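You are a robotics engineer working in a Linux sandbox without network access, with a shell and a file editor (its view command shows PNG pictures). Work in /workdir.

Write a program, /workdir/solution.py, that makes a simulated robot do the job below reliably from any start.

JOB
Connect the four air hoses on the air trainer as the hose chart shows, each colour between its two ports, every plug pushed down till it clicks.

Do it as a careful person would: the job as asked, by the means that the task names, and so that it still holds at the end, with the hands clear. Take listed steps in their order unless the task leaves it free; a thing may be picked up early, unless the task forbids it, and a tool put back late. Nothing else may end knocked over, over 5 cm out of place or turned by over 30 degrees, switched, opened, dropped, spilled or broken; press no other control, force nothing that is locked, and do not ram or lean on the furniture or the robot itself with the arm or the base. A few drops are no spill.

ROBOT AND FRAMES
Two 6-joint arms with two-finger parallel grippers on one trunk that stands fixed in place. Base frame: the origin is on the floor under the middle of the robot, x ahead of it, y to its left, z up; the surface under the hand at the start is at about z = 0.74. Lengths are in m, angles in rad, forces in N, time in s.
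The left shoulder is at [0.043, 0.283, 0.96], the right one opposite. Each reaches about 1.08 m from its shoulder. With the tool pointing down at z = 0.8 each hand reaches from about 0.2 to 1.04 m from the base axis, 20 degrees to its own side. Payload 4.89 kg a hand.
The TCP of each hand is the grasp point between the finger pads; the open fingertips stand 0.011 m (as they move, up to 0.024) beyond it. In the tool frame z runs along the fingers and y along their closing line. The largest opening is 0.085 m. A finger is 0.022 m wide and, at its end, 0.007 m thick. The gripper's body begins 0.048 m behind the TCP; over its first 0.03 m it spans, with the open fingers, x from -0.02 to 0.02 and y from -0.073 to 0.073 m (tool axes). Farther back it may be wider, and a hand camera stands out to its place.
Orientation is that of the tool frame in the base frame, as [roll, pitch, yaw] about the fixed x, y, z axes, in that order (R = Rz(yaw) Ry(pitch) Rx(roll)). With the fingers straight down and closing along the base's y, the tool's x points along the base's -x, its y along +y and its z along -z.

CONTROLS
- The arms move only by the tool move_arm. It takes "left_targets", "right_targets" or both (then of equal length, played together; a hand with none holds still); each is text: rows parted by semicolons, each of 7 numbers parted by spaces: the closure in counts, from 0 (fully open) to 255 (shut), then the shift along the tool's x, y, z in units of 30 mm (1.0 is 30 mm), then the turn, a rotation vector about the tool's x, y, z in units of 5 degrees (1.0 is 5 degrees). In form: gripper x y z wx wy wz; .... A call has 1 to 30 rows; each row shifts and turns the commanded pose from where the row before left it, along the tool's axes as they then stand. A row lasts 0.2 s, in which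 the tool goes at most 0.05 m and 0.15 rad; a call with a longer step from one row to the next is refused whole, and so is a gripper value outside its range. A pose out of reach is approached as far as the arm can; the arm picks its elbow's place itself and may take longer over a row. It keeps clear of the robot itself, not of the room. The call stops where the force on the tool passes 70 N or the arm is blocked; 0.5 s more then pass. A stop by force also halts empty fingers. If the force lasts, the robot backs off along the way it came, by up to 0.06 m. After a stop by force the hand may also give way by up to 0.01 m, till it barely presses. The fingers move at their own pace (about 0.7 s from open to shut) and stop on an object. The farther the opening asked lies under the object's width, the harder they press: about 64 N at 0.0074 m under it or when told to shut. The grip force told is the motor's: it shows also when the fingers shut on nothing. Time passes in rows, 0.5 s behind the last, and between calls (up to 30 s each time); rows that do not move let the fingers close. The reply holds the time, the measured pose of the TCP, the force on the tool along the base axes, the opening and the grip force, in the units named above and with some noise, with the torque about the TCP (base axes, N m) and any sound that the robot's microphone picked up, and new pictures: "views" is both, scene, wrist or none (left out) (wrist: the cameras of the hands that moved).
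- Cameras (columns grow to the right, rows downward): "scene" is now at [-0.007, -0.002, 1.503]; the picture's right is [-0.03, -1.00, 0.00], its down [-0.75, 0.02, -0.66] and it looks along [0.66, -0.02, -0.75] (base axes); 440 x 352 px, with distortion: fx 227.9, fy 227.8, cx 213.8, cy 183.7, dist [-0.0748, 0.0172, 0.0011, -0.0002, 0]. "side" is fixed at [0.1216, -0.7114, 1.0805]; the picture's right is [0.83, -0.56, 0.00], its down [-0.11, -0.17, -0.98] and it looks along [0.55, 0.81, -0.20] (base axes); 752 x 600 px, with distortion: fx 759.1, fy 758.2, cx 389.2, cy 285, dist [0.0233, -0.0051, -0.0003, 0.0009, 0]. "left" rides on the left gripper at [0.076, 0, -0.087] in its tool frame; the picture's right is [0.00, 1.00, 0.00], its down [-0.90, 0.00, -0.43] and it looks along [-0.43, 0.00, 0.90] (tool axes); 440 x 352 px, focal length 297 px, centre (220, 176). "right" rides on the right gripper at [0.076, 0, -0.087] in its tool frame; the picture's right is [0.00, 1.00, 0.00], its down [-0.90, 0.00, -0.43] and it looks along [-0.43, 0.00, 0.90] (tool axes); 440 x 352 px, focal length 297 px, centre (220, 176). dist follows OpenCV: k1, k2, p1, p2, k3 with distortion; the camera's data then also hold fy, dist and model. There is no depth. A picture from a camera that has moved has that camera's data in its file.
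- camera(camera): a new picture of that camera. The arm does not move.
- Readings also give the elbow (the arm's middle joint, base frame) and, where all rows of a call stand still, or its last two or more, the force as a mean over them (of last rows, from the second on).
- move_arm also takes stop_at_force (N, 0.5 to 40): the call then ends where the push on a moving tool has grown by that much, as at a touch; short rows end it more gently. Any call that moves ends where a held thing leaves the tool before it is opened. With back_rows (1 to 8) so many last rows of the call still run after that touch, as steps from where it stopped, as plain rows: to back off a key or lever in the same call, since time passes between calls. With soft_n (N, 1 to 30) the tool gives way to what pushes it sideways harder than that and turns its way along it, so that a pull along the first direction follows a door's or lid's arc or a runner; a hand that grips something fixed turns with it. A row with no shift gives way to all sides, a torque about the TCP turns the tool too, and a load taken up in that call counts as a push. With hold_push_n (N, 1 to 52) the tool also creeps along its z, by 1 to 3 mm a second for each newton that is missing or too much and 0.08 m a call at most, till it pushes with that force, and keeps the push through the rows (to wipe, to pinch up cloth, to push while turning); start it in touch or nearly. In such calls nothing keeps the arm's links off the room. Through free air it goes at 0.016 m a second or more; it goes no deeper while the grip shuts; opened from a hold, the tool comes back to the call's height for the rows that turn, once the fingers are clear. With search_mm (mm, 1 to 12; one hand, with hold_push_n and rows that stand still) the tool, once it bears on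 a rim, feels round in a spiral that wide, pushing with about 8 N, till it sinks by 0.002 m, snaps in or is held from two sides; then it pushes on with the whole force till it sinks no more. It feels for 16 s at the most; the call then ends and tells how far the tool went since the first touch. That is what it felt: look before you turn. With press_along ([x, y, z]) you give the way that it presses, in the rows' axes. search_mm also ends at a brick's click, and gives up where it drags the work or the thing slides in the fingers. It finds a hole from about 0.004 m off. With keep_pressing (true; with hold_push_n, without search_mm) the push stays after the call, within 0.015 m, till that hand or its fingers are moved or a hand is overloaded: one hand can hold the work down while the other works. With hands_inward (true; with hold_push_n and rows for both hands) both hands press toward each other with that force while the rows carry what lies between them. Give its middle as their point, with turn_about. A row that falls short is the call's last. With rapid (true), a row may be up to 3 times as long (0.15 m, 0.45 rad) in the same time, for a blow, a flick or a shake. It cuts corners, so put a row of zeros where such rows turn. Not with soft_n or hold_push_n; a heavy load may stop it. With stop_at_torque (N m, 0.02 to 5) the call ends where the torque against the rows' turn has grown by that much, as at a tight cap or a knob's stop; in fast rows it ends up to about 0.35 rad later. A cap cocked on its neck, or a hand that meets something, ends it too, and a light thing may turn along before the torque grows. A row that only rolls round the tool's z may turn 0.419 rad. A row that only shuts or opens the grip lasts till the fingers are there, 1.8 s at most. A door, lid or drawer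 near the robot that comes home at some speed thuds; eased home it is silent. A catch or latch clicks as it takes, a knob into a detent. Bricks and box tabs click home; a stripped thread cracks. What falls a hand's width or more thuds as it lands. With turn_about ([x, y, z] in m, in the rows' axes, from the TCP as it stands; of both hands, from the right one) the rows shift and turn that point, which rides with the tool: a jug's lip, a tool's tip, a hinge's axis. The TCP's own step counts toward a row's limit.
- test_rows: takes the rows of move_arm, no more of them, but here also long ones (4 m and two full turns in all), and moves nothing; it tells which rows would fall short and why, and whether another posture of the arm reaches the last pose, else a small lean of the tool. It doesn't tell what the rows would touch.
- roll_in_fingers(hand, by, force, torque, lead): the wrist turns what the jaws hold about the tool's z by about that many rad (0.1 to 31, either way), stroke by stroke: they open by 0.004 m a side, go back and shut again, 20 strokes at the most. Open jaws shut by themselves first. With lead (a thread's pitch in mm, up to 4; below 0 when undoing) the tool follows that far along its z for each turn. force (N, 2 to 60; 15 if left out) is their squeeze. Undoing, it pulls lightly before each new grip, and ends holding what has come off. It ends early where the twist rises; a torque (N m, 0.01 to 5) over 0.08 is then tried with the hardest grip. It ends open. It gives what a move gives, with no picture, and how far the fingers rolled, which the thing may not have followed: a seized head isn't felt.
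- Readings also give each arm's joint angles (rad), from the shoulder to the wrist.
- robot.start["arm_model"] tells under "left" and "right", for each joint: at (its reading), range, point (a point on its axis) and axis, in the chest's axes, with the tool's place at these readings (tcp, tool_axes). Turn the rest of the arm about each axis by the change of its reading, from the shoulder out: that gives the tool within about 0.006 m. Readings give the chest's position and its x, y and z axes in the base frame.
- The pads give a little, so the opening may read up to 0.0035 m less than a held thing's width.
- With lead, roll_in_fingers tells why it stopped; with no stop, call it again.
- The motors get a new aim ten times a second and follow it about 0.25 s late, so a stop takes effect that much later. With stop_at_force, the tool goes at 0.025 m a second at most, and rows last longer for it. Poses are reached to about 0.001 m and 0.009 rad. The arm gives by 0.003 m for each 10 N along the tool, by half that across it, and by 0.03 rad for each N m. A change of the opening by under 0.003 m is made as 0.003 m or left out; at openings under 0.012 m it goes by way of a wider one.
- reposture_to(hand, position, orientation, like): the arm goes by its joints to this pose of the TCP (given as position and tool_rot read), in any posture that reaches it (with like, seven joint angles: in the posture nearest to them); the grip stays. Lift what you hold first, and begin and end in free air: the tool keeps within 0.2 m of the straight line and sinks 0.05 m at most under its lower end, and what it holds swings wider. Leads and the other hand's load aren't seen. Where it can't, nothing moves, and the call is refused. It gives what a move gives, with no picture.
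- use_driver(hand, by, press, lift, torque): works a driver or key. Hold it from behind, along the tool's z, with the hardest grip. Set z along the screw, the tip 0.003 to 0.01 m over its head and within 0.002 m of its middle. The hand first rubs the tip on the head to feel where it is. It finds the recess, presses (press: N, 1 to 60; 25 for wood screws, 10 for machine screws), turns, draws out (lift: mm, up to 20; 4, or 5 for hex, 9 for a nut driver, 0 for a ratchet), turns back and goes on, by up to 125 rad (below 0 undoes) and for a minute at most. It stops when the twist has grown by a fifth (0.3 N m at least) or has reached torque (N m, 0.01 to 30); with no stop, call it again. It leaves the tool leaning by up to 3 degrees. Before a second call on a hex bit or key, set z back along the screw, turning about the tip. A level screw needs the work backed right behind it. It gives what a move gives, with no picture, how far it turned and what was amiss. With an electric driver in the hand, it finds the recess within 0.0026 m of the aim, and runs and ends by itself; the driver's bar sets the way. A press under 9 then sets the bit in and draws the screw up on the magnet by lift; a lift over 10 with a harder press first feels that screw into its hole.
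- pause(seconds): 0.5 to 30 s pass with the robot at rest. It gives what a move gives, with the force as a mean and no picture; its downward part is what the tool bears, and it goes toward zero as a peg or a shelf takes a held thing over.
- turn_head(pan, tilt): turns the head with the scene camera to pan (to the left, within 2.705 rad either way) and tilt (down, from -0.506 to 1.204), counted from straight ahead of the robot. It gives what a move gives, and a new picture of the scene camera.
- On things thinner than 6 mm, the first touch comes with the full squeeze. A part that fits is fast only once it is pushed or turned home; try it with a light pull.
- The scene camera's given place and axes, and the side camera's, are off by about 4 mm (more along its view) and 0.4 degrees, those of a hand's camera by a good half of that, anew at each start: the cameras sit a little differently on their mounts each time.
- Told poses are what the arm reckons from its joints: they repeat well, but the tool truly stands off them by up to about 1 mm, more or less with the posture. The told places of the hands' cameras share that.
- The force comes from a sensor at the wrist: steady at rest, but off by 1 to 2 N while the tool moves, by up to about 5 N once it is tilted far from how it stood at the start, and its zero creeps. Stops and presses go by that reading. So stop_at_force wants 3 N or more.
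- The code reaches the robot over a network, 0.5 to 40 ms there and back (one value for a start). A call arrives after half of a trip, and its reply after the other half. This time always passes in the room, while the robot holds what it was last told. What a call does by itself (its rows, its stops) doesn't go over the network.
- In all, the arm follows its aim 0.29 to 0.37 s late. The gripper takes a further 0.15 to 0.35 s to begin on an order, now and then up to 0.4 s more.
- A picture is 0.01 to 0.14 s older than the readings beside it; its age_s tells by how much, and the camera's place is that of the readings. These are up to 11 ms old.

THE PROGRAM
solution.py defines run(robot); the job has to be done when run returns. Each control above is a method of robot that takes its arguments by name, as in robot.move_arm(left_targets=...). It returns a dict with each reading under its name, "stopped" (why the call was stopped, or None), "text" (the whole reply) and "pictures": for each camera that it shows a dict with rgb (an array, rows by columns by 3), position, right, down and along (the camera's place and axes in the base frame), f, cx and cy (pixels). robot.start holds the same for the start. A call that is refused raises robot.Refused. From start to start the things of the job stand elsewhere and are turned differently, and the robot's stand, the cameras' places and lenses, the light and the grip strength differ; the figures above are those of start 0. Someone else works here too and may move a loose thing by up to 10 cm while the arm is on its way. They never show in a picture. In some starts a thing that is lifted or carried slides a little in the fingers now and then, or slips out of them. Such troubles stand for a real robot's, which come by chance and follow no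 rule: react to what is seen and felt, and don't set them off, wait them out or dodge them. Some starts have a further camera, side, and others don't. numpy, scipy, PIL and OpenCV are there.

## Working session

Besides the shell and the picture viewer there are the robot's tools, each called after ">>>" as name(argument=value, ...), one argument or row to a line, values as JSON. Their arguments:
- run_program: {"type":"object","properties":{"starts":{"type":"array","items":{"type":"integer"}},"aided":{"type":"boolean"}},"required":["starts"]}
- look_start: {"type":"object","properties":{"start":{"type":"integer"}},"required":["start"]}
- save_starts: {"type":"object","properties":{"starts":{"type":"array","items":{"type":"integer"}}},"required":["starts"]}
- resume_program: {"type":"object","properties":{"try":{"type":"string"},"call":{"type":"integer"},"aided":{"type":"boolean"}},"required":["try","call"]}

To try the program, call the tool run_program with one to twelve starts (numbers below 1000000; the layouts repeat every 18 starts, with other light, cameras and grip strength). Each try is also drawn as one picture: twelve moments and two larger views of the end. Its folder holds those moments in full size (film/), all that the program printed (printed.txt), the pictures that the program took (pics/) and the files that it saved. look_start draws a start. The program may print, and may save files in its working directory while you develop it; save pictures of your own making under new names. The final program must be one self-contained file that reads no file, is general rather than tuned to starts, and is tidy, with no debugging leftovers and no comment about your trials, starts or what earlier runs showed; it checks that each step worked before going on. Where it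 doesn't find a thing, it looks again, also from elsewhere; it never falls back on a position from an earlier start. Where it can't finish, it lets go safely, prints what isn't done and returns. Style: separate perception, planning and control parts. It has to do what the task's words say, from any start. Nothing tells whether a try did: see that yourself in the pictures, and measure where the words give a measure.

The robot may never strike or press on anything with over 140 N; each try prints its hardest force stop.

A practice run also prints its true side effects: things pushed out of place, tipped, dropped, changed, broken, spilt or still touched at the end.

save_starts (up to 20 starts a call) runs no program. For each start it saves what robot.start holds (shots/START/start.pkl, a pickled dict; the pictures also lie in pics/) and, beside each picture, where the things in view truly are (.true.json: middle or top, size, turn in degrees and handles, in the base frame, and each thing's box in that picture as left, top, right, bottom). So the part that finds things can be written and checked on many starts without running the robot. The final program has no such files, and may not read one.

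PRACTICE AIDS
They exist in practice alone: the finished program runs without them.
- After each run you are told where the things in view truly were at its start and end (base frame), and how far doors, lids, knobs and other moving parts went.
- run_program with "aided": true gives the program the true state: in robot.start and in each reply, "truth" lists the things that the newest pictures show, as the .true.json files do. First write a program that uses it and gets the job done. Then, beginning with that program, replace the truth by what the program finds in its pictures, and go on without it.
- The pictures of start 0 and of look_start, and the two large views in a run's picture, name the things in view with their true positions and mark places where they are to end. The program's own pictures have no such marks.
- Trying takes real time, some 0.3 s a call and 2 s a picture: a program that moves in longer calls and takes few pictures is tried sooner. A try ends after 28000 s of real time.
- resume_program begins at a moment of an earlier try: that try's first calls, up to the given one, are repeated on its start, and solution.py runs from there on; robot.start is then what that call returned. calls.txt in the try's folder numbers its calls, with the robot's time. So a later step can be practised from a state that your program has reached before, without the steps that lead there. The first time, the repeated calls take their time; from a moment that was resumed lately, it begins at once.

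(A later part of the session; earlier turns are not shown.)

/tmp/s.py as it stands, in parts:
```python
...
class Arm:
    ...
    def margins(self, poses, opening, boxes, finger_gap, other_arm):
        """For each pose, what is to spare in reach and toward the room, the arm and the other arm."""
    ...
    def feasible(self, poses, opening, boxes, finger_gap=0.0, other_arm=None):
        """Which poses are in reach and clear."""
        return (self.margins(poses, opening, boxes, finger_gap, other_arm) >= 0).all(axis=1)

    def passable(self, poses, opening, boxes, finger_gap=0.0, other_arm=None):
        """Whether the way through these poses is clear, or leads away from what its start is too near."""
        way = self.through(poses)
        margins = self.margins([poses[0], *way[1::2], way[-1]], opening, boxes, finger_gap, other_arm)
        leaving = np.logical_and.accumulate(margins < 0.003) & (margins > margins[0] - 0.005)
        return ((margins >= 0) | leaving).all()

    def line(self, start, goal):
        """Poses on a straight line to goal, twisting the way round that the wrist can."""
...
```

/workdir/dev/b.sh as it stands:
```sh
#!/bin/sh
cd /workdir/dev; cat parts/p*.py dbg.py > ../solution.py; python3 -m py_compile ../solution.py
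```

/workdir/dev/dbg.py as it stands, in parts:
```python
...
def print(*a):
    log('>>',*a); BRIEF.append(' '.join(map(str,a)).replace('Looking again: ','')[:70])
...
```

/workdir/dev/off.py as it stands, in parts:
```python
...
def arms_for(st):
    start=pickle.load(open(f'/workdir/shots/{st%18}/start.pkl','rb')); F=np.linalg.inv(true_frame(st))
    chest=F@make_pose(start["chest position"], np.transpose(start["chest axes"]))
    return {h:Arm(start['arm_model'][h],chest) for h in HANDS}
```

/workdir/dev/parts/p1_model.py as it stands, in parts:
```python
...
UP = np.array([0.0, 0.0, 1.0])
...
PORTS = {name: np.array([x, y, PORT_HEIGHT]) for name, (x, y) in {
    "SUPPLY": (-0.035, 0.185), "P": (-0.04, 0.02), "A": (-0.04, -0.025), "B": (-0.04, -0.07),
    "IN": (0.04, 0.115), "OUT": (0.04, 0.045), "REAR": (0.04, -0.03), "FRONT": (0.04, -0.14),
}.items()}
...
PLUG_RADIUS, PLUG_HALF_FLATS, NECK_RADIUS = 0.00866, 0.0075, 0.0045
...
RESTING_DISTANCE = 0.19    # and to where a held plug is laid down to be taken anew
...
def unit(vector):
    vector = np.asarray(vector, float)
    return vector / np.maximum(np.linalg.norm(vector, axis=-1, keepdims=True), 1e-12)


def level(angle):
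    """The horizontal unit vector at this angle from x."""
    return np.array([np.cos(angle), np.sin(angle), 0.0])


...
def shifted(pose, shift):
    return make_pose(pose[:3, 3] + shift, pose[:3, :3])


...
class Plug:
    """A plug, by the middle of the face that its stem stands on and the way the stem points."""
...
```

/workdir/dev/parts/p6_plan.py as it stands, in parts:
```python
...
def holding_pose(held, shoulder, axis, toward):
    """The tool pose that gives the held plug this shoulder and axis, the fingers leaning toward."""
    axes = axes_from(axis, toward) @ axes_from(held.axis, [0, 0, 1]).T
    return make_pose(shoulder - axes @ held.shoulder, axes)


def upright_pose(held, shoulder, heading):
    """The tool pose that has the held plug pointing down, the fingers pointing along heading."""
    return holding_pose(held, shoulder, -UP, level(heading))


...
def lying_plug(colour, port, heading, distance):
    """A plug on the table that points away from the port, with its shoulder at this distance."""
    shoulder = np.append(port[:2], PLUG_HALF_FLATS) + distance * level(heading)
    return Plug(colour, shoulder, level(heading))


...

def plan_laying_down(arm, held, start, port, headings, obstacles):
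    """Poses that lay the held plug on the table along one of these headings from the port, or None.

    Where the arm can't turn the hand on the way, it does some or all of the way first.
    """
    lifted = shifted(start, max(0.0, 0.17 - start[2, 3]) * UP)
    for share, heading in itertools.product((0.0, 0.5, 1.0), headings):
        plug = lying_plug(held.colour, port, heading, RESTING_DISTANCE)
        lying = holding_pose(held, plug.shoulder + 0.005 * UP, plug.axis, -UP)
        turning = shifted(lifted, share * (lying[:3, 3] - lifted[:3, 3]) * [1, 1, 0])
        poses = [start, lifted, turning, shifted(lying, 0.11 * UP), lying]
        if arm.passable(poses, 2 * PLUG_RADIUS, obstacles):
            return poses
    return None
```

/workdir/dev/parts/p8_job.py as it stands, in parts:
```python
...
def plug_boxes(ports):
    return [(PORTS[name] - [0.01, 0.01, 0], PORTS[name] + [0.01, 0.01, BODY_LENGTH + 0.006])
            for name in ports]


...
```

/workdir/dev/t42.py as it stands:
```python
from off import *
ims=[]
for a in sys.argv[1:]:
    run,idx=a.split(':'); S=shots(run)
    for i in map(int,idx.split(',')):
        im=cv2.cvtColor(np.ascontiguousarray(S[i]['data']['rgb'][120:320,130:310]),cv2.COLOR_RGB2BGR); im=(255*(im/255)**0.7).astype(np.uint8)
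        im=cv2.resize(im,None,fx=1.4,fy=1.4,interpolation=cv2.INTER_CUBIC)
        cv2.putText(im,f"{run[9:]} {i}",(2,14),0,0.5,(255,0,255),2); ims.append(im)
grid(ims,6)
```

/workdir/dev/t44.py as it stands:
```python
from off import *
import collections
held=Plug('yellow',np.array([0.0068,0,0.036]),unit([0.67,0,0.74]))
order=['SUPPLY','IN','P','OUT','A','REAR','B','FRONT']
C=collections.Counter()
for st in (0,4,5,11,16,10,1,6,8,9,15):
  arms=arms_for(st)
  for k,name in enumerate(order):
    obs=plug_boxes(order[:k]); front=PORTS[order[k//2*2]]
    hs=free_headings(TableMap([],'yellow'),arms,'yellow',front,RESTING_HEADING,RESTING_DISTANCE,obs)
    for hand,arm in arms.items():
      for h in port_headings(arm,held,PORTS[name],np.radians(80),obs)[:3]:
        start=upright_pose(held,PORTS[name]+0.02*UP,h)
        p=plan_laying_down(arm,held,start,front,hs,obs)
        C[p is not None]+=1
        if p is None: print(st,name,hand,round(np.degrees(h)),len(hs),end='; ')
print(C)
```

```bash
cd /workdir/dev; cat > t43.py <<'EOF'
from off import *
held=Plug('yellow',np.array([0.0068,0,0.036]),unit([0.67,0,0.74]))
order=['SUPPLY','IN','P','OUT','A','REAR','B','FRONT']
for st,name,hand,h in ((0,'SUPPLY','right',80),(0,'OUT','left',80),(11,'OUT','right',80),(10,'B','left',30),(8,'P','right',80)):
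  arms=arms_for(st); arm=arms[hand]; k=order.index(name); obs=plug_boxes(order[:k]); front=PORTS[order[k//2*2]]
  start=upright_pose(held,PORTS[name]+0.02*UP,np.radians(h)); print(st,name,hand,h)
  lifted = shifted(start, max(0.0, 0.17 - start[2, 3]) * UP)
  for heading in np.radians([225,205,160]):
    plug = lying_plug(held.colour, front, heading, RESTING_DISTANCE)
    lying = holding_pose(held, plug.shoulder + 0.005 * UP, plug.axis, -UP)
    turning = shifted(lifted, (lying[:3, 3] - lifted[:3, 3]) * [1, 1, 0])
    poses = [start, lifted, turning, shifted(lying, 0.11 * UP), lying]
    print('  ',round(np.degrees(heading)),[ (int(m.min(0).argmin()),round(float(m.min()),3)) for m in (arm.margins(arm.line(a,b),2*PLUG_RADIUS,obs,0,None) for a,b in zip(poses,poses[1:]))], arm.margins([lying],2*PLUG_RADIUS,obs,0,None))
EOF
python3 t43.py
```

```text
0 SUPPLY right 80
   225 [(1, 0.034), (0, 0.055), (0, -0.035), (0, -0.035)] [[-0.035   0.0072  0.0126  0.0391  0.0654]]
   205 [(1, 0.034), (0, 0.058), (0, -0.035), (0, -0.035)] [[-0.035   0.0072  0.0124  0.0391  0.1082]]
   160 [(1, 0.034), (0, 0.058), (0, -0.035), (0, -0.035)] [[-0.0199  0.0072  0.0129  0.0391  0.1544]]
0 OUT left 80
   225 [(0, -0.004), (0, -0.001), (0, 0.036), (2, 0.0)] [[0.0435 0.0072 0.0001 0.007  0.1784]]
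   205 [(0, -0.004), (0, 0.002), (0, 0.058), (1, 0.007)] [[0.0617 0.0072 0.0122 0.0074 0.1647]]
   160 [(0, -0.004), (0, 0.005), (0, 0.053), (1, 0.007)] [[0.067  0.0072 0.0142 0.0076 0.1205]]
11 OUT right 80
   225 [(0, 0.029), (0, 0.035), (0, -0.035), (0, -0.035)] [[-0.035   0.0072  0.0001  0.007   0.0477]]
   205 [(0, 0.029), (0, 0.035), (0, -0.035), (0, -0.035)] [[-0.035   0.0072  0.0122  0.0074  0.0873]]
   160 [(0, 0.029), (0, 0.034), (0, -0.035), (0, -0.035)] [[-0.035   0.0072  0.0142  0.0076  0.1432]]
10 B left 30
   225 [(1, 0.024), (0, -0.001), (0, -0.035), (0, -0.035)] [[-0.035   0.0072  0.0001  0.0255  0.1711]]
   205 [(1, 0.024), (0, 0.03), (0, -0.035), (0, -0.035)] [[-0.035   0.0072  0.0122  0.0214  0.1559]]
   160 [(1, 0.024), (0, 0.034), (0, -0.035), (0, -0.035)] [[-0.035   0.0072  0.0137  0.0114  0.1131]]
8 P right 80
   225 [(1, 0.034), (0, 0.05), (0, -0.035), (0, -0.035)] [[-0.035   0.0072  0.0001  0.0391  0.0557]]
   205 [(1, 0.034), (0, 0.054), (0, -0.035), (0, -0.035)] [[-0.035   0.0072  0.0122  0.0391  0.0971]]
   160 [(1, 0.034), (0, 0.054), (0, -0.035), (0, -0.035)] [[-0.0138  0.0072  0.0142  0.0391  0.1509]]
```

```bash
cd /workdir/dev; python3 - <<'EOF'
p='parts/p6_plan.py'; s=open(p).read()
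old=s[s.index("def plan_laying_down"):]
new='''def plan_laying_down(arm, held, start, port, headings, obstacles):
    """Poses that lay the held plug on the table along one of these headings from the port, or None.

    Where the arm's reach asks for it, the plug is laid askew, or turned only near that place.
    """
    for askew, heading in itertools.product(np.radians([0, -45, 45, -90, 90]), headings):
        plug = lying_plug(held.colour, port, heading, RESTING_DISTANCE)
        lying = holding_pose(held, plug.shoulder + 0.005 * UP, level(heading + askew), -UP)
        if not arm.feasible([lying], 2 * PLUG_RADIUS, obstacles)[0]:
            continue
        for height, share in ((0.17, 0.0), (0.17, 0.7), (0.135, 0.7)):
            lifted = shifted(start, max(0.0, height - start[2, 3]) * UP)
            turning = shifted(lifted, share * (lying[:3, 3] - lifted[:3, 3]) * [1, 1, 0])
            poses = [start, lifted, turning, shifted(lying, 0.11 * UP), lying]
            if arm.passable(poses, 2 * PLUG_RADIUS, obstacles):
                return poses
    return None


'''
open(p,'w').write(s.replace(old,new))
EOF
time python3 t44.py
```

```text
Counter({True: 528})
real	0m33.132s
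user	0m32.055s
sys	0m0.115s
```

```bash
cd /workdir/dev; sed -n '/^def _run(robot):/,$p' ../solution.py > hook29.py; sh b.sh; (echo; cat hook29.py) >> ../solution.py; python3 -m py_compile ../solution.py
```

```text
(no output)
```

>>> resume_program(
  try="016_start29",
  call=257,
)

```text
start 29: the program ran to its end; ended at 1035 s after 193 calls; force stops 0; side effects: none; picture: runs/022_start29/film.png
truly, at the start (base frame, m): blue air hose middle [0.714, -0.016, 0.743]; blue hose plug middle [0.692, 0.135, 0.747], turned -16.0 degrees; blue hose plug middle [0.737, -0.168, 0.747], turned -149.0 degrees; yellow air hose middle [0.576, 0.115, 0.743]; yellow hose plug middle [0.599, 0.267, 0.747], turned 67.0 degrees; yellow hose plug middle [0.553, -0.037, 0.747], turned 94.0 degrees; red air hose middle [0.735, 0.082, 0.743]; red hose plug middle [0.716, 0.235, 0.747], turned 107.0 degrees; red hose plug middle [0.754, -0.07, 0.747], turned 81.0 degrees; green air hose middle [0.662, 0.038, 0.743]; green hose plug middle [0.669, 0.192, 0.747], turned -36.0 degrees; green hose plug middle [0.656, -0.115, 0.747], turned -140.0 degrees; teach pointer middle [0.702, 0.535, 0.797], turned -90.0 degrees; mast camera middle [0.772, 0.535, 0.779], turned 0.0 degrees; tool holder middle [0.738, 0.535, 0.754], turned -90.0 degrees; index pin middle [0.643, 0.71, 0.748], turned -90.0 degrees
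truly, at the end (base frame, m): blue air hose middle [0.845, 0.227, 0.841]; blue hose plug middle [0.898, 0.165, 0.789], turned 0.0 degrees; blue hose plug middle [0.823, 0.235, 0.789], turned -96.0 degrees; yellow air hose middle [0.877, 0.111, 0.835]; yellow hose plug middle [0.898, 0.095, 0.789], turned -70.0 degrees; yellow hose plug middle [0.818, 0.07, 0.789], turned -72.0 degrees; red air hose middle [0.862, 0.041, 0.807]; red hose plug middle [0.818, 0.025, 0.789], turned 39.0 degrees; red hose plug middle [0.898, 0.02, 0.789], turned 82.0 degrees; green air hose middle [0.849, -0.025, 0.849]; green hose plug middle [0.898, -0.089, 0.789], turned 33.0 degrees; green hose plug middle [0.818, -0.02, 0.789], turned -92.0 degrees; teach pointer middle [0.702, 0.535, 0.797], turned -90.0 degrees
flush False|OUT|A|the fingers did not close cleanly on the red plug.|REAR|B|rrFRONT|[] real 522
```

```bash
cd /workdir/dev; grep -B2 "not close cleanly" ../runs/022_start29/log.txt | cut -c1-200; n=$(grep "not close cleanly" ../runs/022_start29/log.txt | sed 's/.*#\([0-9]*\) .*/\1/'); python3 t42.py 020_start47:42,43,47 020_start65:63,64,70 022_start29:$((n-2)),$((n-1)) 019_start302:85,86
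```

```text
 772.6 #22 plan_errand [<red S[-211.3   23.6    7.3] a[-0.97  0.04 -0.24] m0.93> to REAR land[]] -> [right 5.6 <grip out[-0.24  0.01  0.97] lean50 d3.0 o27 c4.4>]
 782.9 #24 fit_held -> None
 787.0 #24 >> Looking again: the fingers did not close cleanly on the red plug.
```

View /workdir/view/a.png

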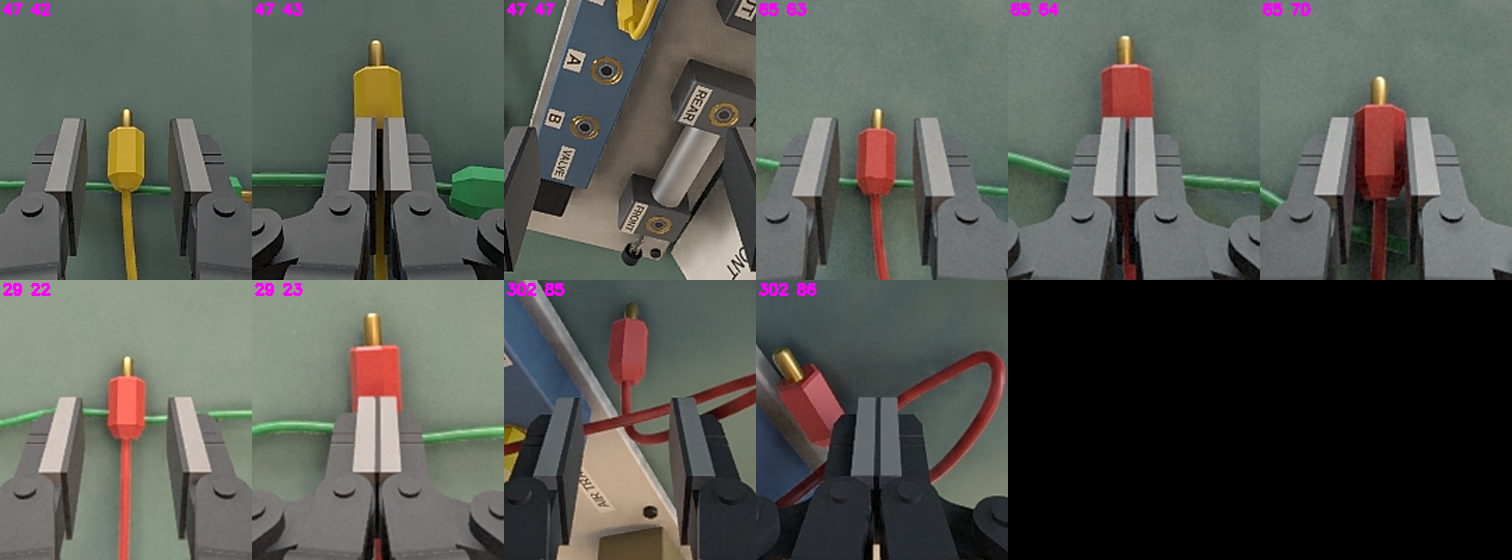

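```bash
cd /workdir/dev; cp -r parts parts_v15; cat parts/p*.py > ../solution.py; cp ../solution.py final_v15.py; python3 -m py_compile ../solution.py; wc -l ../solution.py; grep -n "open(\|pickle\|truth\|import " ../solution.py; python3 - <<'EOF'
import re
s=open('/workdir/solution.py').read()
print('triple blank:',len(re.findall(r'\n\n\n\n',s)),'trailing ws:',len(re.findall(r' +\n',s)),'max len',max(map(len,s.split('\n'))))
L=s.split('\n')
for i,l in enumerate(L):
    if l.startswith(('# ===','# ----')) and L[i-1]=='' and L[i-2]!='' and not L[i-2].startswith('# ==='): print('one blank before',i+1,l[:30])
    if l.startswith(('# ===','# ----')) and L[i-1]!='' and not L[i-1].startswith('#'): print('no blank before',i+1,l[:30])
EOF
```

```text
1693 ../solution.py
10:import itertools
11:from dataclasses import dataclass
13:import cv2
14:import numpy as np
15:from scipy.optimize import least_squares
16:from scipy.spatial.transform import Rotation
triple blank: 0 trailing ws: 0 max len 110
one blank before 18 # ============================
```

>>> run_program(
  starts=[400,401,402,403,404,405,406,407,408,409,410,411],
)

```text
start 400: the program ran to its end; ended at 706 s after 291 calls; force stops 0; side effects: none; picture: runs/023_start400/film.png
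truly, at the start (base frame, m): blue air hose middle [0.552, -0.104, 0.743]; blue hose plug middle [0.556, 0.05, 0.747], turned -26.0 degrees; blue hose plug middle [0.547, -0.257, 0.747], turned -159.0 degrees; yellow air hose middle [0.51, -0.225, 0.743]; yellow hose plug middle [0.472, -0.076, 0.747], turned 84.0 degrees; yellow hose plug middle [0.547, -0.374, 0.747], turned 138.0 degrees; red air hose middle [0.6, -0.007, 0.743]; red hose plug middle [0.605, 0.146, 0.747], turned 98.0 degrees; red hose plug middle [0.595, -0.161, 0.747], turned 72.0 degrees; green air hose middle [0.482, -0.081, 0.745]; green hose plug middle [0.46, 0.071, 0.747], turned 134.0 degrees; green hose plug middle [0.49, -0.234, 0.748], turned -91.0 degrees; teach pointer middle [0.552, 0.385, 0.797], turned -90.0 degrees; mast camera middle [0.622, 0.385, 0.779], turned 0.0 degrees; tool holder middle [0.588, 0.385, 0.754], turned -90.0 degrees
truly, at the end (base frame, m): blue air hose middle [0.732, 0.072, 0.851]; blue hose plug middle [0.748, 0.016, 0.789], turned -25.0 degrees; blue hose plug middle [0.673, 0.085, 0.789], turned -69.0 degrees; yellow air hose middle [0.734, -0.037, 0.819]; yellow hose plug middle [0.748, -0.054, 0.789], turned 48.0 degrees; yellow hose plug middle [0.668, -0.08, 0.789], turned -84.0 degrees; red air hose middle [0.687, -0.099, 0.823]; red hose plug middle [0.748, -0.13, 0.789], turned -46.0 degrees; red hose plug middle [0.668, -0.125, 0.789], turned -106.0 degrees; green air hose middle [0.687, -0.182, 0.836]; green hose plug middle [0.748, -0.24, 0.789], turned 0.0 degrees; green hose plug middle [0.668, -0.17, 0.789], turned -96.0 degrees; teach pointer middle [0.552, 0.385, 0.797], turned -90.0 degrees; index pin middle [0.493, 0.56, 0.748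], turned -90.0 degrees; mast camera middle [0.622, 0.385, 0.779], turned 0.0 degrees; tool holder middle [0.588, 0.385, 0.754], turned -90.0 degrees
All four hoses are connected.

start 401: the program ran to its end; ended at 665 s after 284 calls; force stops 0; side effects: none; picture: runs/023_start401/film.png
truly, at the start (base frame, m): blue air hose middle [0.569, -0.057, 0.743]; blue hose plug middle [0.545, 0.095, 0.747], turned 87.0 degrees; blue hose plug middle [0.585, -0.209, 0.747], turned 111.0 degrees; yellow air hose middle [0.457, 0.005, 0.743]; yellow hose plug middle [0.458, 0.159, 0.747], turned 75.0 degrees; yellow hose plug middle [0.455, -0.148, 0.747], turned 102.0 degrees; red air hose middle [0.575, 0.078, 0.743]; red hose plug middle [0.561, 0.231, 0.747], turned 131.0 degrees; red hose plug middle [0.588, -0.075, 0.747], turned 27.0 degrees; green air hose middle [0.489, 0.075, 0.743]; green hose plug middle [0.492, 0.228, 0.747], turned -35.0 degrees; green hose plug middle [0.486, -0.079, 0.747], turned -139.0 degrees; teach pointer middle [0.552, 0.484, 0.797], turned -90.0 degrees; mast camera middle [0.622, 0.485, 0.779], turned 0.0 degrees; tool holder middle [0.588, 0.485, 0.754], turned -90.0 degrees; hose chart middle [0.887, 0.0, 0.873], turned -90.0 degrees
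truly, at the end (base frame, m): blue air hose middle [0.72, 0.184, 0.848]; blue hose plug middle [0.748, 0.115, 0.789], turned 0.0 degrees; blue hose plug middle [0.673, 0.185, 0.789], turned -97.0 degrees; yellow air hose middle [0.691, 0.067, 0.822]; yellow hose plug middle [0.748, 0.045, 0.789], turned 1.0 degrees; yellow hose plug middle [0.668, 0.02, 0.789], turned -96.0 degrees; red air hose middle [0.722, 0.012, 0.823]; red hose plug middle [0.748, -0.03, 0.789], turned 12.0 degrees; red hose plug middle [0.668, -0.025, 0.789], turned -97.0 degrees; green air hose middle [0.704, -0.073, 0.848]; green hose plug middle [0.748, -0.14, 0.789], turned 1.0 degrees; green hose plug middle [0.668, -0.07, 0.789], turned -97.0 degrees; teach pointer middle [0.552, 0.484, 0.797], turned -90.0 degrees; mast camera middle [0.622, 0.485, 0.779], turned 0.0 degrees; tool holder middle [0.588, 0.485, 0.754], turned -90.0 degrees; index pin middle [0.493, 0.66, 0.748], turned -90.0 degrees
All four hoses are connected.

start 402: the program ran to its end; ended at 892 s after 402 calls; force stops 0; side effects: none; picture: runs/023_start402/film.png
truly, at the start (base frame, m): blue air hose middle [0.542, -0.023, 0.743]; blue hose plug middle [0.542, 0.131, 0.747], turned -25.0 degrees; blue hose plug middle [0.542, -0.176, 0.747], turned -158.0 degrees; yellow air hose middle [0.457, 0.107, 0.743]; yellow hose plug middle [0.462, 0.261, 0.747], turned 73.0 degrees; yellow hose plug middle [0.452, -0.046, 0.747], turned 101.0 degrees; red air hose middle [0.589, 0.063, 0.743]; red hose plug middle [0.592, 0.217, 0.747], turned 98.0 degrees; red hose plug middle [0.586, -0.09, 0.747], turned 72.0 degrees; green air hose middle [0.506, 0.156, 0.743]; green hose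 plug middle [0.52, 0.309, 0.747], turned -39.0 degrees; green hose plug middle [0.492, 0.003, 0.747], turned -143.0 degrees; teach pointer middle [0.552, 0.534, 0.797], turned -90.0 degrees; mast camera middle [0.622, 0.535, 0.779], turned 0.0 degrees; tool holder middle [0.588, 0.535, 0.754], turned -90.0 degrees; hose chart middle [0.887, 0.05, 0.873], turned -90.0 degrees
truly, at the end (base frame, m): blue air hose middle [0.693, 0.224, 0.849]; blue hose plug middle [0.748, 0.165, 0.789], turned 59.0 degrees; blue hose plug middle [0.673, 0.235, 0.789], turned -82.0 degrees; yellow air hose middle [0.747, 0.085, 0.817]; yellow hose plug middle [0.748, 0.095, 0.789], turned -27.0 degrees; yellow hose plug middle [0.668, 0.07, 0.789], turned -97.0 degrees; red air hose middle [0.692, 0.037, 0.813]; red hose plug middle [0.668, 0.025, 0.789], turned 76.0 degrees; red hose plug middle [0.748, 0.02, 0.789], turned 101.0 degrees; green air hose middle [0.743, -0.037, 0.836]; green hose plug middle [0.748, -0.09, 0.789], turned 0.0 degrees; green hose plug middle [0.668, -0.021, 0.789], turned -97.0 degrees; teach pointer middle [0.552, 0.534, 0.797], turned -90.0 degrees; mast camera middle [0.622, 0.535, 0.779], turned 0.0 degrees; tool holder middle [0.588, 0.535, 0.754], turned -90.0 degrees; index pin middle [0.493, 0.71, 0.748], turned -90.0 degrees
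Looking again: the yellow plug did not go home in port OUT.
Looking again: the plug slipped out of the fingers.
All four hoses are connected.

start 403: the program ran to its end; ended at 697 s after 291 calls; force stops 0; side effects: none; picture: runs/023_start403/film.png
truly, at the start (base frame, m): blue air hose middle [0.523, -0.033, 0.747]; blue hose plug middle [0.388, -0.027, 0.747], turned -19.0 degrees; blue hose plug middle [0.6, -0.139, 0.747], turned -66.0 degrees; yellow air hose middle [0.495, 0.071, 0.743]; yellow hose plug middle [0.491, 0.224, 0.747], turned 77.0 degrees; yellow hose plug middle [0.499, -0.083, 0.747], turned 103.0 degrees; red air hose middle [0.636, 0.08, 0.744]; red hose plug middle [0.613, 0.231, 0.748], turned -78.0 degrees; red hose plug middle [0.649, -0.073, 0.747], turned 67.0 degrees; green air hose middle [0.595, 0.109, 0.743]; green hose plug middle [0.647, 0.253, 0.747], turned 59.0 degrees; green hose plug middle [0.539, -0.035, 0.747], turned 88.0 degrees; teach pointer middle [0.602, 0.484, 0.797], turned -90.0 degrees; mast camera middle [0.672, 0.485, 0.779], turned 0.0 degrees; tool holder middle [0.638, 0.485, 0.754], turned -90.0 degrees; hose chart middle [0.937, 0.0, 0.873], turned -90.0 degrees
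truly, at the end (base frame, m): blue air hose middle [0.746, 0.176, 0.844]; blue hose plug middle [0.798, 0.115, 0.789], turned 0.0 degrees; blue hose plug middle [0.723, 0.185, 0.789], turned -98.0 degrees; yellow air hose middle [0.792, 0.052, 0.815]; yellow hose plug middle [0.798, 0.045, 0.789], turned 11.0 degrees; yellow hose plug middle [0.718, 0.02, 0.789], turned -98.0 degrees; red air hose middle [0.792, -0.008, 0.819]; red hose plug middle [0.798, -0.03, 0.789], turned 11.0 degrees; red hose plug middle [0.718, -0.025, 0.789], turned -107.0 degrees; green air hose middle [0.796, -0.094, 0.825]; green hose plug middle [0.798, -0.14, 0.789], turned 1.0 degrees; green hose plug middle [0.718, -0.07, 0.789], turned -97.0 degrees; teach pointer middle [0.602, 0.484, 0.797], turned -90.0 degrees; mast camera middle [0.672, 0.485, 0.779], turned 0.0 degrees; tool holder middle [0.638, 0.485, 0.754], turned -90.0 degrees; index pin middle [0.543, 0.66, 0.748], turned -90.0 degrees
Looking again: the fingers have little room at the red plug.
All four hoses are connected.

start 404: the program ran to its end; ended at 688 s after 273 calls; force stops 0; side effects: none; picture: runs/023_start404/film.png
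truly, at the start (base frame, m): blue air hose middle [0.601, 0.023, 0.743]; blue hose plug middle [0.618, 0.175, 0.747], turned 57.0 degrees; blue hose plug middle [0.593, -0.13, 0.747], turned 122.0 degrees; yellow air hose middle [0.537, 0.096, 0.743]; yellow hose plug middle [0.53, 0.25, 0.747], turned 78.0 degrees; yellow hose plug middle [0.543, -0.057, 0.747], turned 105.0 degrees; red air hose middle [0.683, 0.168, 0.743]; red hose plug middle [0.691, 0.321, 0.747], turned 94.0 degrees; red hose plug middle [0.676, 0.014, 0.747], turned 109.0 degrees; green air hose middle [0.665, 0.103, 0.743]; green hose plug middle [0.673, 0.256, 0.747], turned 78.0 degrees; green hose plug middle [0.675, -0.05, 0.747], turned 120.0 degrees; teach pointer middle [0.652, 0.584, 0.797], turned -90.0 degrees; mast camera middle [0.722, 0.585, 0.779], turned 0.0 degrees; tool holder middle [0.688, 0.585, 0.754], turned -90.0 degrees
truly, at the end (base frame, m): blue air hose middle [0.801, 0.279, 0.845]; blue hose plug middle [0.848, 0.215, 0.789], turned 1.0 degrees; blue hose plug middle [0.773, 0.285, 0.789], turned -97.0 degrees; yellow air hose middle [0.841, 0.152, 0.815]; yellow hose plug middle [0.848, 0.144, 0.789], turned 20.0 degrees; yellow hose plug middle [0.768, 0.12, 0.789], turned -97.0 degrees; red air hose middle [0.844, 0.062, 0.817]; red hose plug middle [0.768, 0.075, 0.789], turned 75.0 degrees; red hose plug middle [0.848, 0.07, 0.789], turned 131.0 degrees; green air hose middle [0.794, 0.023, 0.84]; green hose plug middle [0.848, -0.04, 0.789], turned -9.0 degrees; green hose plug middle [0.768, 0.03, 0.789], turned -97.0 degrees; teach pointer middle [0.652, 0.584, 0.797], turned -90.0 degrees; mast camera middle [0.722, 0.585, 0.779], turned 0.0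 degrees
All four hoses are connected.

start 405: the program ran to its end; ended at 791 s after 342 calls; force stops 0; side effects: none; picture: runs/023_start405/film.png
truly, at the start (base frame, m): blue air hose middle [0.526, 0.018, 0.745]; blue hose plug middle [0.546, 0.166, 0.747], turned 89.0 degrees; blue hose plug middle [0.45, -0.109, 0.747], turned -165.0 degrees; yellow air hose middle [0.573, -0.198, 0.745]; yellow hose plug middle [0.586, -0.045, 0.748], turned -93.0 degrees; yellow hose plug middle [0.563, -0.351, 0.747], turned 120.0 degrees; red air hose middle [0.578, -0.062, 0.743]; red hose plug middle [0.566, 0.091, 0.747], turned -56.0 degrees; red hose plug middle [0.588, -0.215, 0.747], turned -166.0 degrees; green air hose middle [0.55, -0.123, 0.749]; green hose plug middle [0.52, 0.026, 0.748], turned 92.0 degrees; green hose plug middle [0.599, -0.267, 0.749], turned -70.0 degrees; mast camera middle [0.622, 0.435, 0.779], turned 0.0 degrees; teach pointer middle [0.552, 0.435, 0.797], turned -90.0 degrees; tool holder middle [0.588, 0.435, 0.754], turned -90.0 degrees; arm leaflet middle [0.877, 0.55, 0.873], turned -90.0 degrees
truly, at the end (base frame, m): blue air hose middle [0.736, 0.133, 0.834]; blue hose plug middle [0.748, 0.066, 0.789], turned -29.0 degrees; blue hose plug middle [0.673, 0.135, 0.789], turned -98.0 degrees; yellow air hose middle [0.732, 0.015, 0.818]; yellow hose plug middle [0.748, -0.004, 0.789], turned 62.0 degrees; yellow hose plug middle [0.668, -0.03, 0.789], turned -70.0 degrees; red air hose middle [0.74, -0.062, 0.813]; red hose plug middle [0.668, -0.075, 0.789], turned 76.0 degrees; red hose plug middle [0.748, -0.08, 0.789], turned 160.0 degrees; green air hose middle [0.686, -0.136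, 0.843]; green hose plug middle [0.748, -0.19, 0.789], turned 1.0 degrees; green hose plug middle [0.668, -0.12, 0.789], turned -71.0 degrees; teach pointer middle [0.552, 0.435, 0.797], turned -90.0 degrees; mast camera middle [0.622, 0.435, 0.779], turned 0.0 degrees; index pin middle [0.493, 0.61, 0.748], turned -90.0 degrees; tool holder middle [0.588, 0.435, 0.754], turned -90.0 degrees
Looking again: the fingers have little room at the red plug.
All four hoses are connected.

start 406: the program ran to its end; ended at 679 s after 262 calls; force stops 0; side effects: none; picture: runs/023_start406/film.png
truly, at the start (base frame, m): blue air hose middle [0.664, -0.172, 0.743]; blue hose plug middle [0.661, -0.019, 0.747], turned -42.0 degrees; blue hose plug middle [0.671, -0.325, 0.747], turned -130.0 degrees; yellow air hose middle [0.543, 0.011, 0.743]; yellow hose plug middle [0.519, 0.163, 0.747], turned 84.0 degrees; yellow hose plug middle [0.567, -0.141, 0.747], turned 112.0 degrees; red air hose middle [0.691, -0.049, 0.743]; red hose plug middle [0.694, 0.104, 0.747], turned 78.0 degrees; red hose plug middle [0.707, -0.201, 0.747], turned 93.0 degrees; green air hose middle [0.645, 0.014, 0.743]; green hose plug middle [0.679, 0.164, 0.747], turned -49.0 degrees; green hose plug middle [0.61, -0.135, 0.747], turned -150.0 degrees; teach pointer middle [0.652, 0.384, 0.797], turned -90.0 degrees; mast camera middle [0.722, 0.385, 0.779], turned 0.0 degrees; tool holder middle [0.688, 0.385, 0.754], turned -90.0 degrees
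truly, at the end (base frame, m): blue air hose middle [0.823, 0.082, 0.848]; blue hose plug middle [0.848, 0.015, 0.789], turned 0.0 degrees; blue hose plug middle [0.773, 0.084, 0.789], turned -97.0 degrees; yellow air hose middle [0.842, -0.049, 0.817]; yellow hose plug middle [0.848, -0.055, 0.789], turned 21.0 degrees; yellow hose plug middle [0.768, -0.08, 0.789], turned -97.0 degrees; red air hose middle [0.84, -0.105, 0.818]; red hose plug middle [0.848, -0.13, 0.789], turned 11.0 degrees; red hose plug middle [0.768, -0.125, 0.789], turned -107.0 degrees; green air hose middle [0.844, -0.187, 0.833]; green hose plug middle [0.848, -0.24, 0.789], turned 1.0 degrees; green hose plug middle [0.768, -0.171, 0.789], turned -97.0 degrees; teach pointer middle [0.652, 0.384, 0.797], turned -90.0 degrees; index pin middle [0.593, 0.56, 0.748], turned -90.0 degrees; index pin middle [0.593, 0.68, 0.748], turned -90.0 degrees; mast camera middle [0.722, 0.385, 0.779], turned 0.0 degrees
All four hoses are connected.

start 407: the program ran to its end; ended at 816 s after 360 calls; force stops 0; side effects: none; picture: runs/023_start407/film.png
truly, at the start (base frame, m): blue air hose middle [0.714, -0.017, 0.743]; blue hose plug middle [0.692, 0.135, 0.747], turned -16.0 degrees; blue hose plug middle [0.737, -0.168, 0.747], turned -149.0 degrees; yellow air hose middle [0.576, 0.114, 0.743]; yellow hose plug middle [0.599, 0.266, 0.747], turned 67.0 degrees; yellow hose plug middle [0.553, -0.037, 0.747], turned 94.0 degrees; red air hose middle [0.735, 0.082, 0.743]; red hose plug middle [0.716, 0.234, 0.747], turned 107.0 degrees; red hose plug middle [0.754, -0.07, 0.747], turned 80.0 degrees; green air hose middle [0.662, 0.038, 0.743]; green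 hose plug middle [0.669, 0.191, 0.747], turned -36.0 degrees; green hose plug middle [0.656, -0.115, 0.747], turned -140.0 degrees; teach pointer middle [0.702, 0.534, 0.797], turned -90.0 degrees; mast camera middle [0.772, 0.535, 0.779], turned 0.0 degrees; tool holder middle [0.738, 0.535, 0.754], turned -90.0 degrees
truly, at the end (base frame, m): blue air hose middle [0.848, 0.227, 0.843]; blue hose plug middle [0.898, 0.164, 0.789], turned 0.0 degrees; blue hose plug middle [0.823, 0.235, 0.789], turned -97.0 degrees; yellow air hose middle [0.892, 0.103, 0.817]; yellow hose plug middle [0.898, 0.095, 0.789], turned 13.0 degrees; yellow hose plug middle [0.818, 0.07, 0.789], turned -97.0 degrees; red air hose middle [0.881, 0.056, 0.818]; red hose plug middle [0.898, 0.02, 0.789], turned -39.0 degrees; red hose plug middle [0.818, 0.025, 0.789], turned -79.0 degrees; green air hose middle [0.848, -0.025, 0.847]; green hose plug middle [0.898, -0.09, 0.789], turned 1.0 degrees; green hose plug middle [0.818, -0.02, 0.789], turned -89.0 degrees; teach pointer middle [0.702, 0.534, 0.797], turned -90.0 degrees
Looking again: the fingers have little room at the yellow plug.
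All four hoses are connected.

start 408: the program ran to its end; ended at 743 s after 314 calls; force stops 0; side effects: none; picture: runs/023_start408/film.png
truly, at the start (base frame, m): blue air hose middle [0.628, 0.087, 0.743]; blue hose plug middle [0.646, 0.239, 0.747], turned 62.0 degrees; blue hose plug middle [0.615, -0.066, 0.747], turned 111.0 degrees; yellow air hose middle [0.512, -0.074, 0.743]; yellow hose plug middle [0.459, 0.07, 0.747], turned 96.0 degrees; yellow hose plug middle [0.566, -0.218, 0.747], turned 123.0 degrees; red air hose middle [0.638, 0.006, 0.743]; red hose plug middle [0.626, 0.159, 0.747], turned 108.0 degrees; red hose plug middle [0.65, -0.147, 0.747], turned 81.0 degrees; green air hose middle [0.605, -0.079, 0.743]; green hose plug middle [0.564, 0.069, 0.747], turned -38.0 degrees; green hose plug middle [0.651, -0.225, 0.747], turned -101.0 degrees; teach pointer middle [0.602, 0.484, 0.797], turned -90.0 degrees; mast camera middle [0.672, 0.485, 0.779], turned 0.0 degrees
truly, at the end (base frame, m): blue air hose middle [0.769, 0.185, 0.826]; blue hose plug middle [0.723, 0.184, 0.789], turned 76.0 degrees; blue hose plug middle [0.798, 0.115, 0.789], turned 60.0 degrees; yellow air hose middle [0.791, 0.046, 0.815]; yellow hose plug middle [0.798, 0.045, 0.789], turned 0.0 degrees; yellow hose plug middle [0.718, 0.02, 0.789], turned -87.0 degrees; red air hose middle [0.789, -0.001, 0.816]; red hose plug middle [0.798, -0.03, 0.789], turned -15.0 degrees; red hose plug middle [0.718, -0.025, 0.789], turned -68.0 degrees; green air hose middle [0.735, -0.088, 0.847]; green hose plug middle [0.798, -0.14, 0.79], turned 29.0 degrees; green hose plug middle [0.718, -0.07, 0.789], turned -70.0 degrees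; teach pointer middle [0.602, 0.484, 0.797], turned -90.0 degrees; mast camera middle [0.672, 0.485, 0.779], turned 0.0 degrees; tool holder middle [0.638, 0.485, 0.754], turned -90.0 degrees; index pin middle [0.543, 0.66, 0.748], turned -90.0 degrees
Looking again: the fingers have little room at the red plug.
All four hoses are connected.

start 409: the program ran to its end; ended at 725 s after 291 calls; force stops 0; side effects: none; picture: runs/023_start409/film.png
truly, at the start (base frame, m): blue air hose middle [0.516, -0.143, 0.743]; blue hose plug middle [0.527, 0.01, 0.747], turned 55.0 degrees; blue hose plug middle [0.509, -0.296, 0.747], turned 110.0 degrees; yellow air hose middle [0.556, -0.231, 0.743]; yellow hose plug middle [0.543, -0.078, 0.747], turned 45.0 degrees; yellow hose plug middle [0.579, -0.382, 0.747], turned 116.0 degrees; red air hose middle [0.592, -0.111, 0.743]; red hose plug middle [0.591, 0.043, 0.747], turned 100.0 degrees; red hose plug middle [0.592, -0.264, 0.747], turned 74.0 degrees; green air hose middle [0.468, -0.062, 0.743]; green hose plug middle [0.441, 0.09, 0.747], turned -24.0 degrees; green hose plug middle [0.494, -0.213, 0.747], turned -128.0 degrees; teach pointer middle [0.552, 0.385, 0.797], turned -90.0 degrees; mast camera middle [0.622, 0.385, 0.779], turned 0.0 degrees; tool holder middle [0.588, 0.385, 0.754], turned -90.0 degrees; hose chart middle [0.887, -0.1, 0.873], turned -90.0 degrees
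truly, at the end (base frame, m): blue air hose middle [0.703, 0.079, 0.842]; blue hose plug middle [0.748, 0.015, 0.789], turned -28.0 degrees; blue hose plug middle [0.673, 0.085, 0.789], turned -94.0 degrees; yellow air hose middle [0.742, -0.048, 0.816]; yellow hose plug middle [0.748, -0.055, 0.789], turned 30.0 degrees; yellow hose plug middle [0.668, -0.08, 0.789], turned -98.0 degrees; red air hose middle [0.697, -0.091, 0.829]; red hose plug middle [0.748, -0.13, 0.789], turned -47.0 degrees; red hose plug middle [0.668, -0.125, 0.789], turned -106.0 degrees; green air hose middle [0.69, -0.178, 0.84]; green hose plug middle [0.748, -0.239, 0.789], turned 1.0 degrees; green hose plug middle [0.668, -0.17, 0.789], turned -96.0 degrees; teach pointer middle [0.552, 0.385, 0.797], turned -90.0 degrees; index pin middle [0.493, 0.56, 0.748], turned -90.0 degrees; mast camera middle [0.622, 0.385, 0.779], turned 0.0 degrees; tool holder middle [0.588, 0.385, 0.754], turned -90.0 degrees
All four hoses are connected.

start 410: the program ran to its end; ended at 1209 s after 488 calls; force stops 0; side effects: none; picture: runs/023_start410/film.png
truly, at the start (base frame, m): blue air hose middle [0.596, 0.033, 0.743]; blue hose plug middle [0.598, 0.186, 0.747], turned -25.0 degrees; blue hose plug middle [0.594, -0.121, 0.747], turned -158.0 degrees; yellow air hose middle [0.477, 0.154, 0.743]; yellow hose plug middle [0.448, 0.305, 0.747], turned 86.0 degrees; yellow hose plug middle [0.507, 0.003, 0.747], turned 114.0 degrees; red air hose middle [0.616, 0.11, 0.743]; red hose plug middle [0.618, 0.264, 0.747], turned 95.0 degrees; red hose plug middle [0.615, -0.044, 0.747], turned 76.0 degrees; green air hose middle [0.544, 0.197, 0.743]; green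 hose plug middle [0.51, 0.347, 0.747], turned -21.0 degrees; green hose plug middle [0.578, 0.048, 0.747], turned -125.0 degrees; teach pointer middle [0.602, 0.584, 0.797], turned -90.0 degrees; mast camera middle [0.672, 0.585, 0.779], turned 0.0 degrees; tool holder middle [0.638, 0.585, 0.754], turned -90.0 degrees; index pin middle [0.543, 0.76, 0.748], turned -90.0 degrees
truly, at the end (base frame, m): blue air hose middle [0.77, 0.282, 0.848]; blue hose plug middle [0.798, 0.215, 0.789], turned 0.0 degrees; blue hose plug middle [0.723, 0.285, 0.789], turned -97.0 degrees; yellow air hose middle [0.788, 0.158, 0.821]; yellow hose plug middle [0.798, 0.145, 0.789], turned 38.0 degrees; yellow hose plug middle [0.718, 0.12, 0.789], turned -98.0 degrees; red air hose middle [0.746, 0.074, 0.826]; red hose plug middle [0.798, 0.069, 0.789], turned 129.0 degrees; red hose plug middle [0.718, 0.075, 0.789], turned 11.0 degrees; green air hose middle [0.796, 0.006, 0.826]; green hose plug middle [0.798, -0.04, 0.789], turned 2.0 degrees; green hose plug middle [0.718, 0.03, 0.789], turned -97.0 degrees; teach pointer middle [0.602, 0.584, 0.797], turned -90.0 degrees; mast camera middle [0.672, 0.585, 0.779], turned 0.0 degrees; tool holder middle [0.638, 0.585, 0.754], turned -90.0 degrees
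Looking again: the fingers have little room at the red plug.
Looking again: the plug slipped out of the fingers.
Looking again: the fingers did not close cleanly on the red plug.
Looking again: the fingers met something beside the red plug.
Looking again: the fingers have little room at the red plug.
Looking again: the red plug is not where it was.
Looking again: the red plug is not where it was.
Looking again: the fingers met something beside the red plug.
All four hoses are connected.

start 411: the program ran to its end; ended at 880 s after 391 calls; force stops 0; side effects: none; picture: runs/023_start411/film.png
truly, at the start (base frame, m): blue air hose middle [0.618, -0.019, 0.743]; blue hose plug middle [0.626, 0.134, 0.747], turned -28.0 degrees; blue hose plug middle [0.609, -0.172, 0.747], turned -161.0 degrees; yellow air hose middle [0.553, 0.06, 0.743]; yellow hose plug middle [0.551, 0.214, 0.747], turned 76.0 degrees; yellow hose plug middle [0.555, -0.093, 0.747], turned 103.0 degrees; red air hose middle [0.668, 0.072, 0.743]; red hose plug middle [0.654, 0.224, 0.747], turned 105.0 degrees; red hose plug middle [0.682, -0.081, 0.747], turned 79.0 degrees; green air hose middle [0.617, 0.169, 0.743]; green hose plug middle [0.627, 0.323, 0.747], turned -37.0 degrees; green hose plug middle [0.607, 0.016, 0.747], turned -142.0 degrees; teach pointer middle [0.652, 0.535, 0.797], turned -90.0 degrees; mast camera middle [0.722, 0.535, 0.779], turned 0.0 degrees; tool holder middle [0.688, 0.535, 0.754], turned -90.0 degrees
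truly, at the end (base frame, m): blue air hose middle [0.848, 0.208, 0.827]; blue hose plug middle [0.848, 0.165, 0.789], turned -12.0 degrees; blue hose plug middle [0.773, 0.235, 0.789], turned -98.0 degrees; yellow air hose middle [0.848, 0.078, 0.822]; yellow hose plug middle [0.848, 0.095, 0.789], turned -61.0 degrees; yellow hose plug middle [0.768, 0.07, 0.789], turned -110.0 degrees; red air hose middle [0.833, 0.056, 0.825]; red hose plug middle [0.848, 0.02, 0.789], turned 1.0 degrees; red hose plug middle [0.768, 0.025, 0.789], turned -97.0 degrees; green air hose middle [0.846, -0.048, 0.829]; green hose plug middle [0.848, -0.09, 0.789], turned -19.0 degrees; green hose plug middle [0.768, -0.02, 0.789], turned -107.0 degrees; teach pointer middle [0.652, 0.535, 0.797], turned -90.0 degrees; mast camera middle [0.722, 0.535, 0.779], turned 0.0 degrees; tool holder middle [0.688, 0.535, 0.754], turned -90.0 degrees
Looking again: the fingers have little room at the blue plug.
Looking again: the fingers have little room at the yellow plug.
Looking again: the yellow plug did not go home in port OUT.
All four hoses are connected.
```

View /workdir/runs/023_start410/film.png

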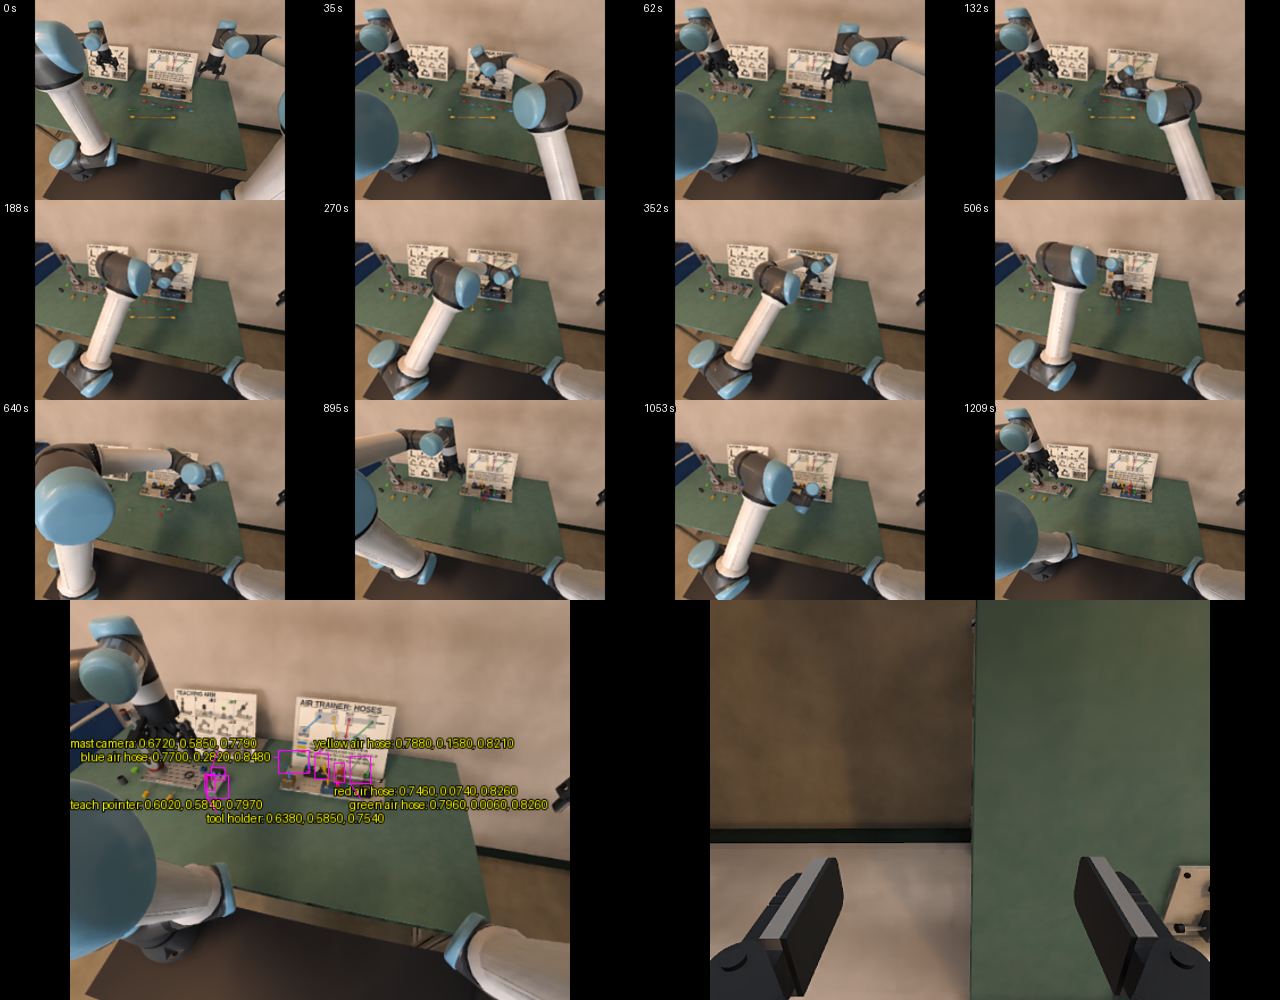

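```bash
cd /workdir/runs/023_start408; python3 -c "
import cv2,glob,numpy as np
f=sorted(glob.glob('pics/*.png')); print(f[-6:])
a=cv2.resize((255*(cv2.imread(f[-5])[120:320,130:310]/255)**0.7).astype(np.uint8),None,fx=2.64,fy=2.64,interpolation=cv2.INTER_CUBIC)
ims=[a]+[cv2.resize(cv2.imread(x),None,fx=1.5,fy=1.5,interpolation=cv2.INTER_CUBIC) for x in (f[-4],f[-3])]
cv2.imwrite('/workdir/view/a.png',np.hstack([i[:528] for i in ims]))"; cmp /workdir/solution.py /workdir/runs/023_start408/solution.py && echo same
```

```text
['pics/328_right.png', 'pics/345_right.png', 'pics/348_right.png', 'pics/350_right.png', 'pics/353_left.png', 'pics/355_left.png']
same
```

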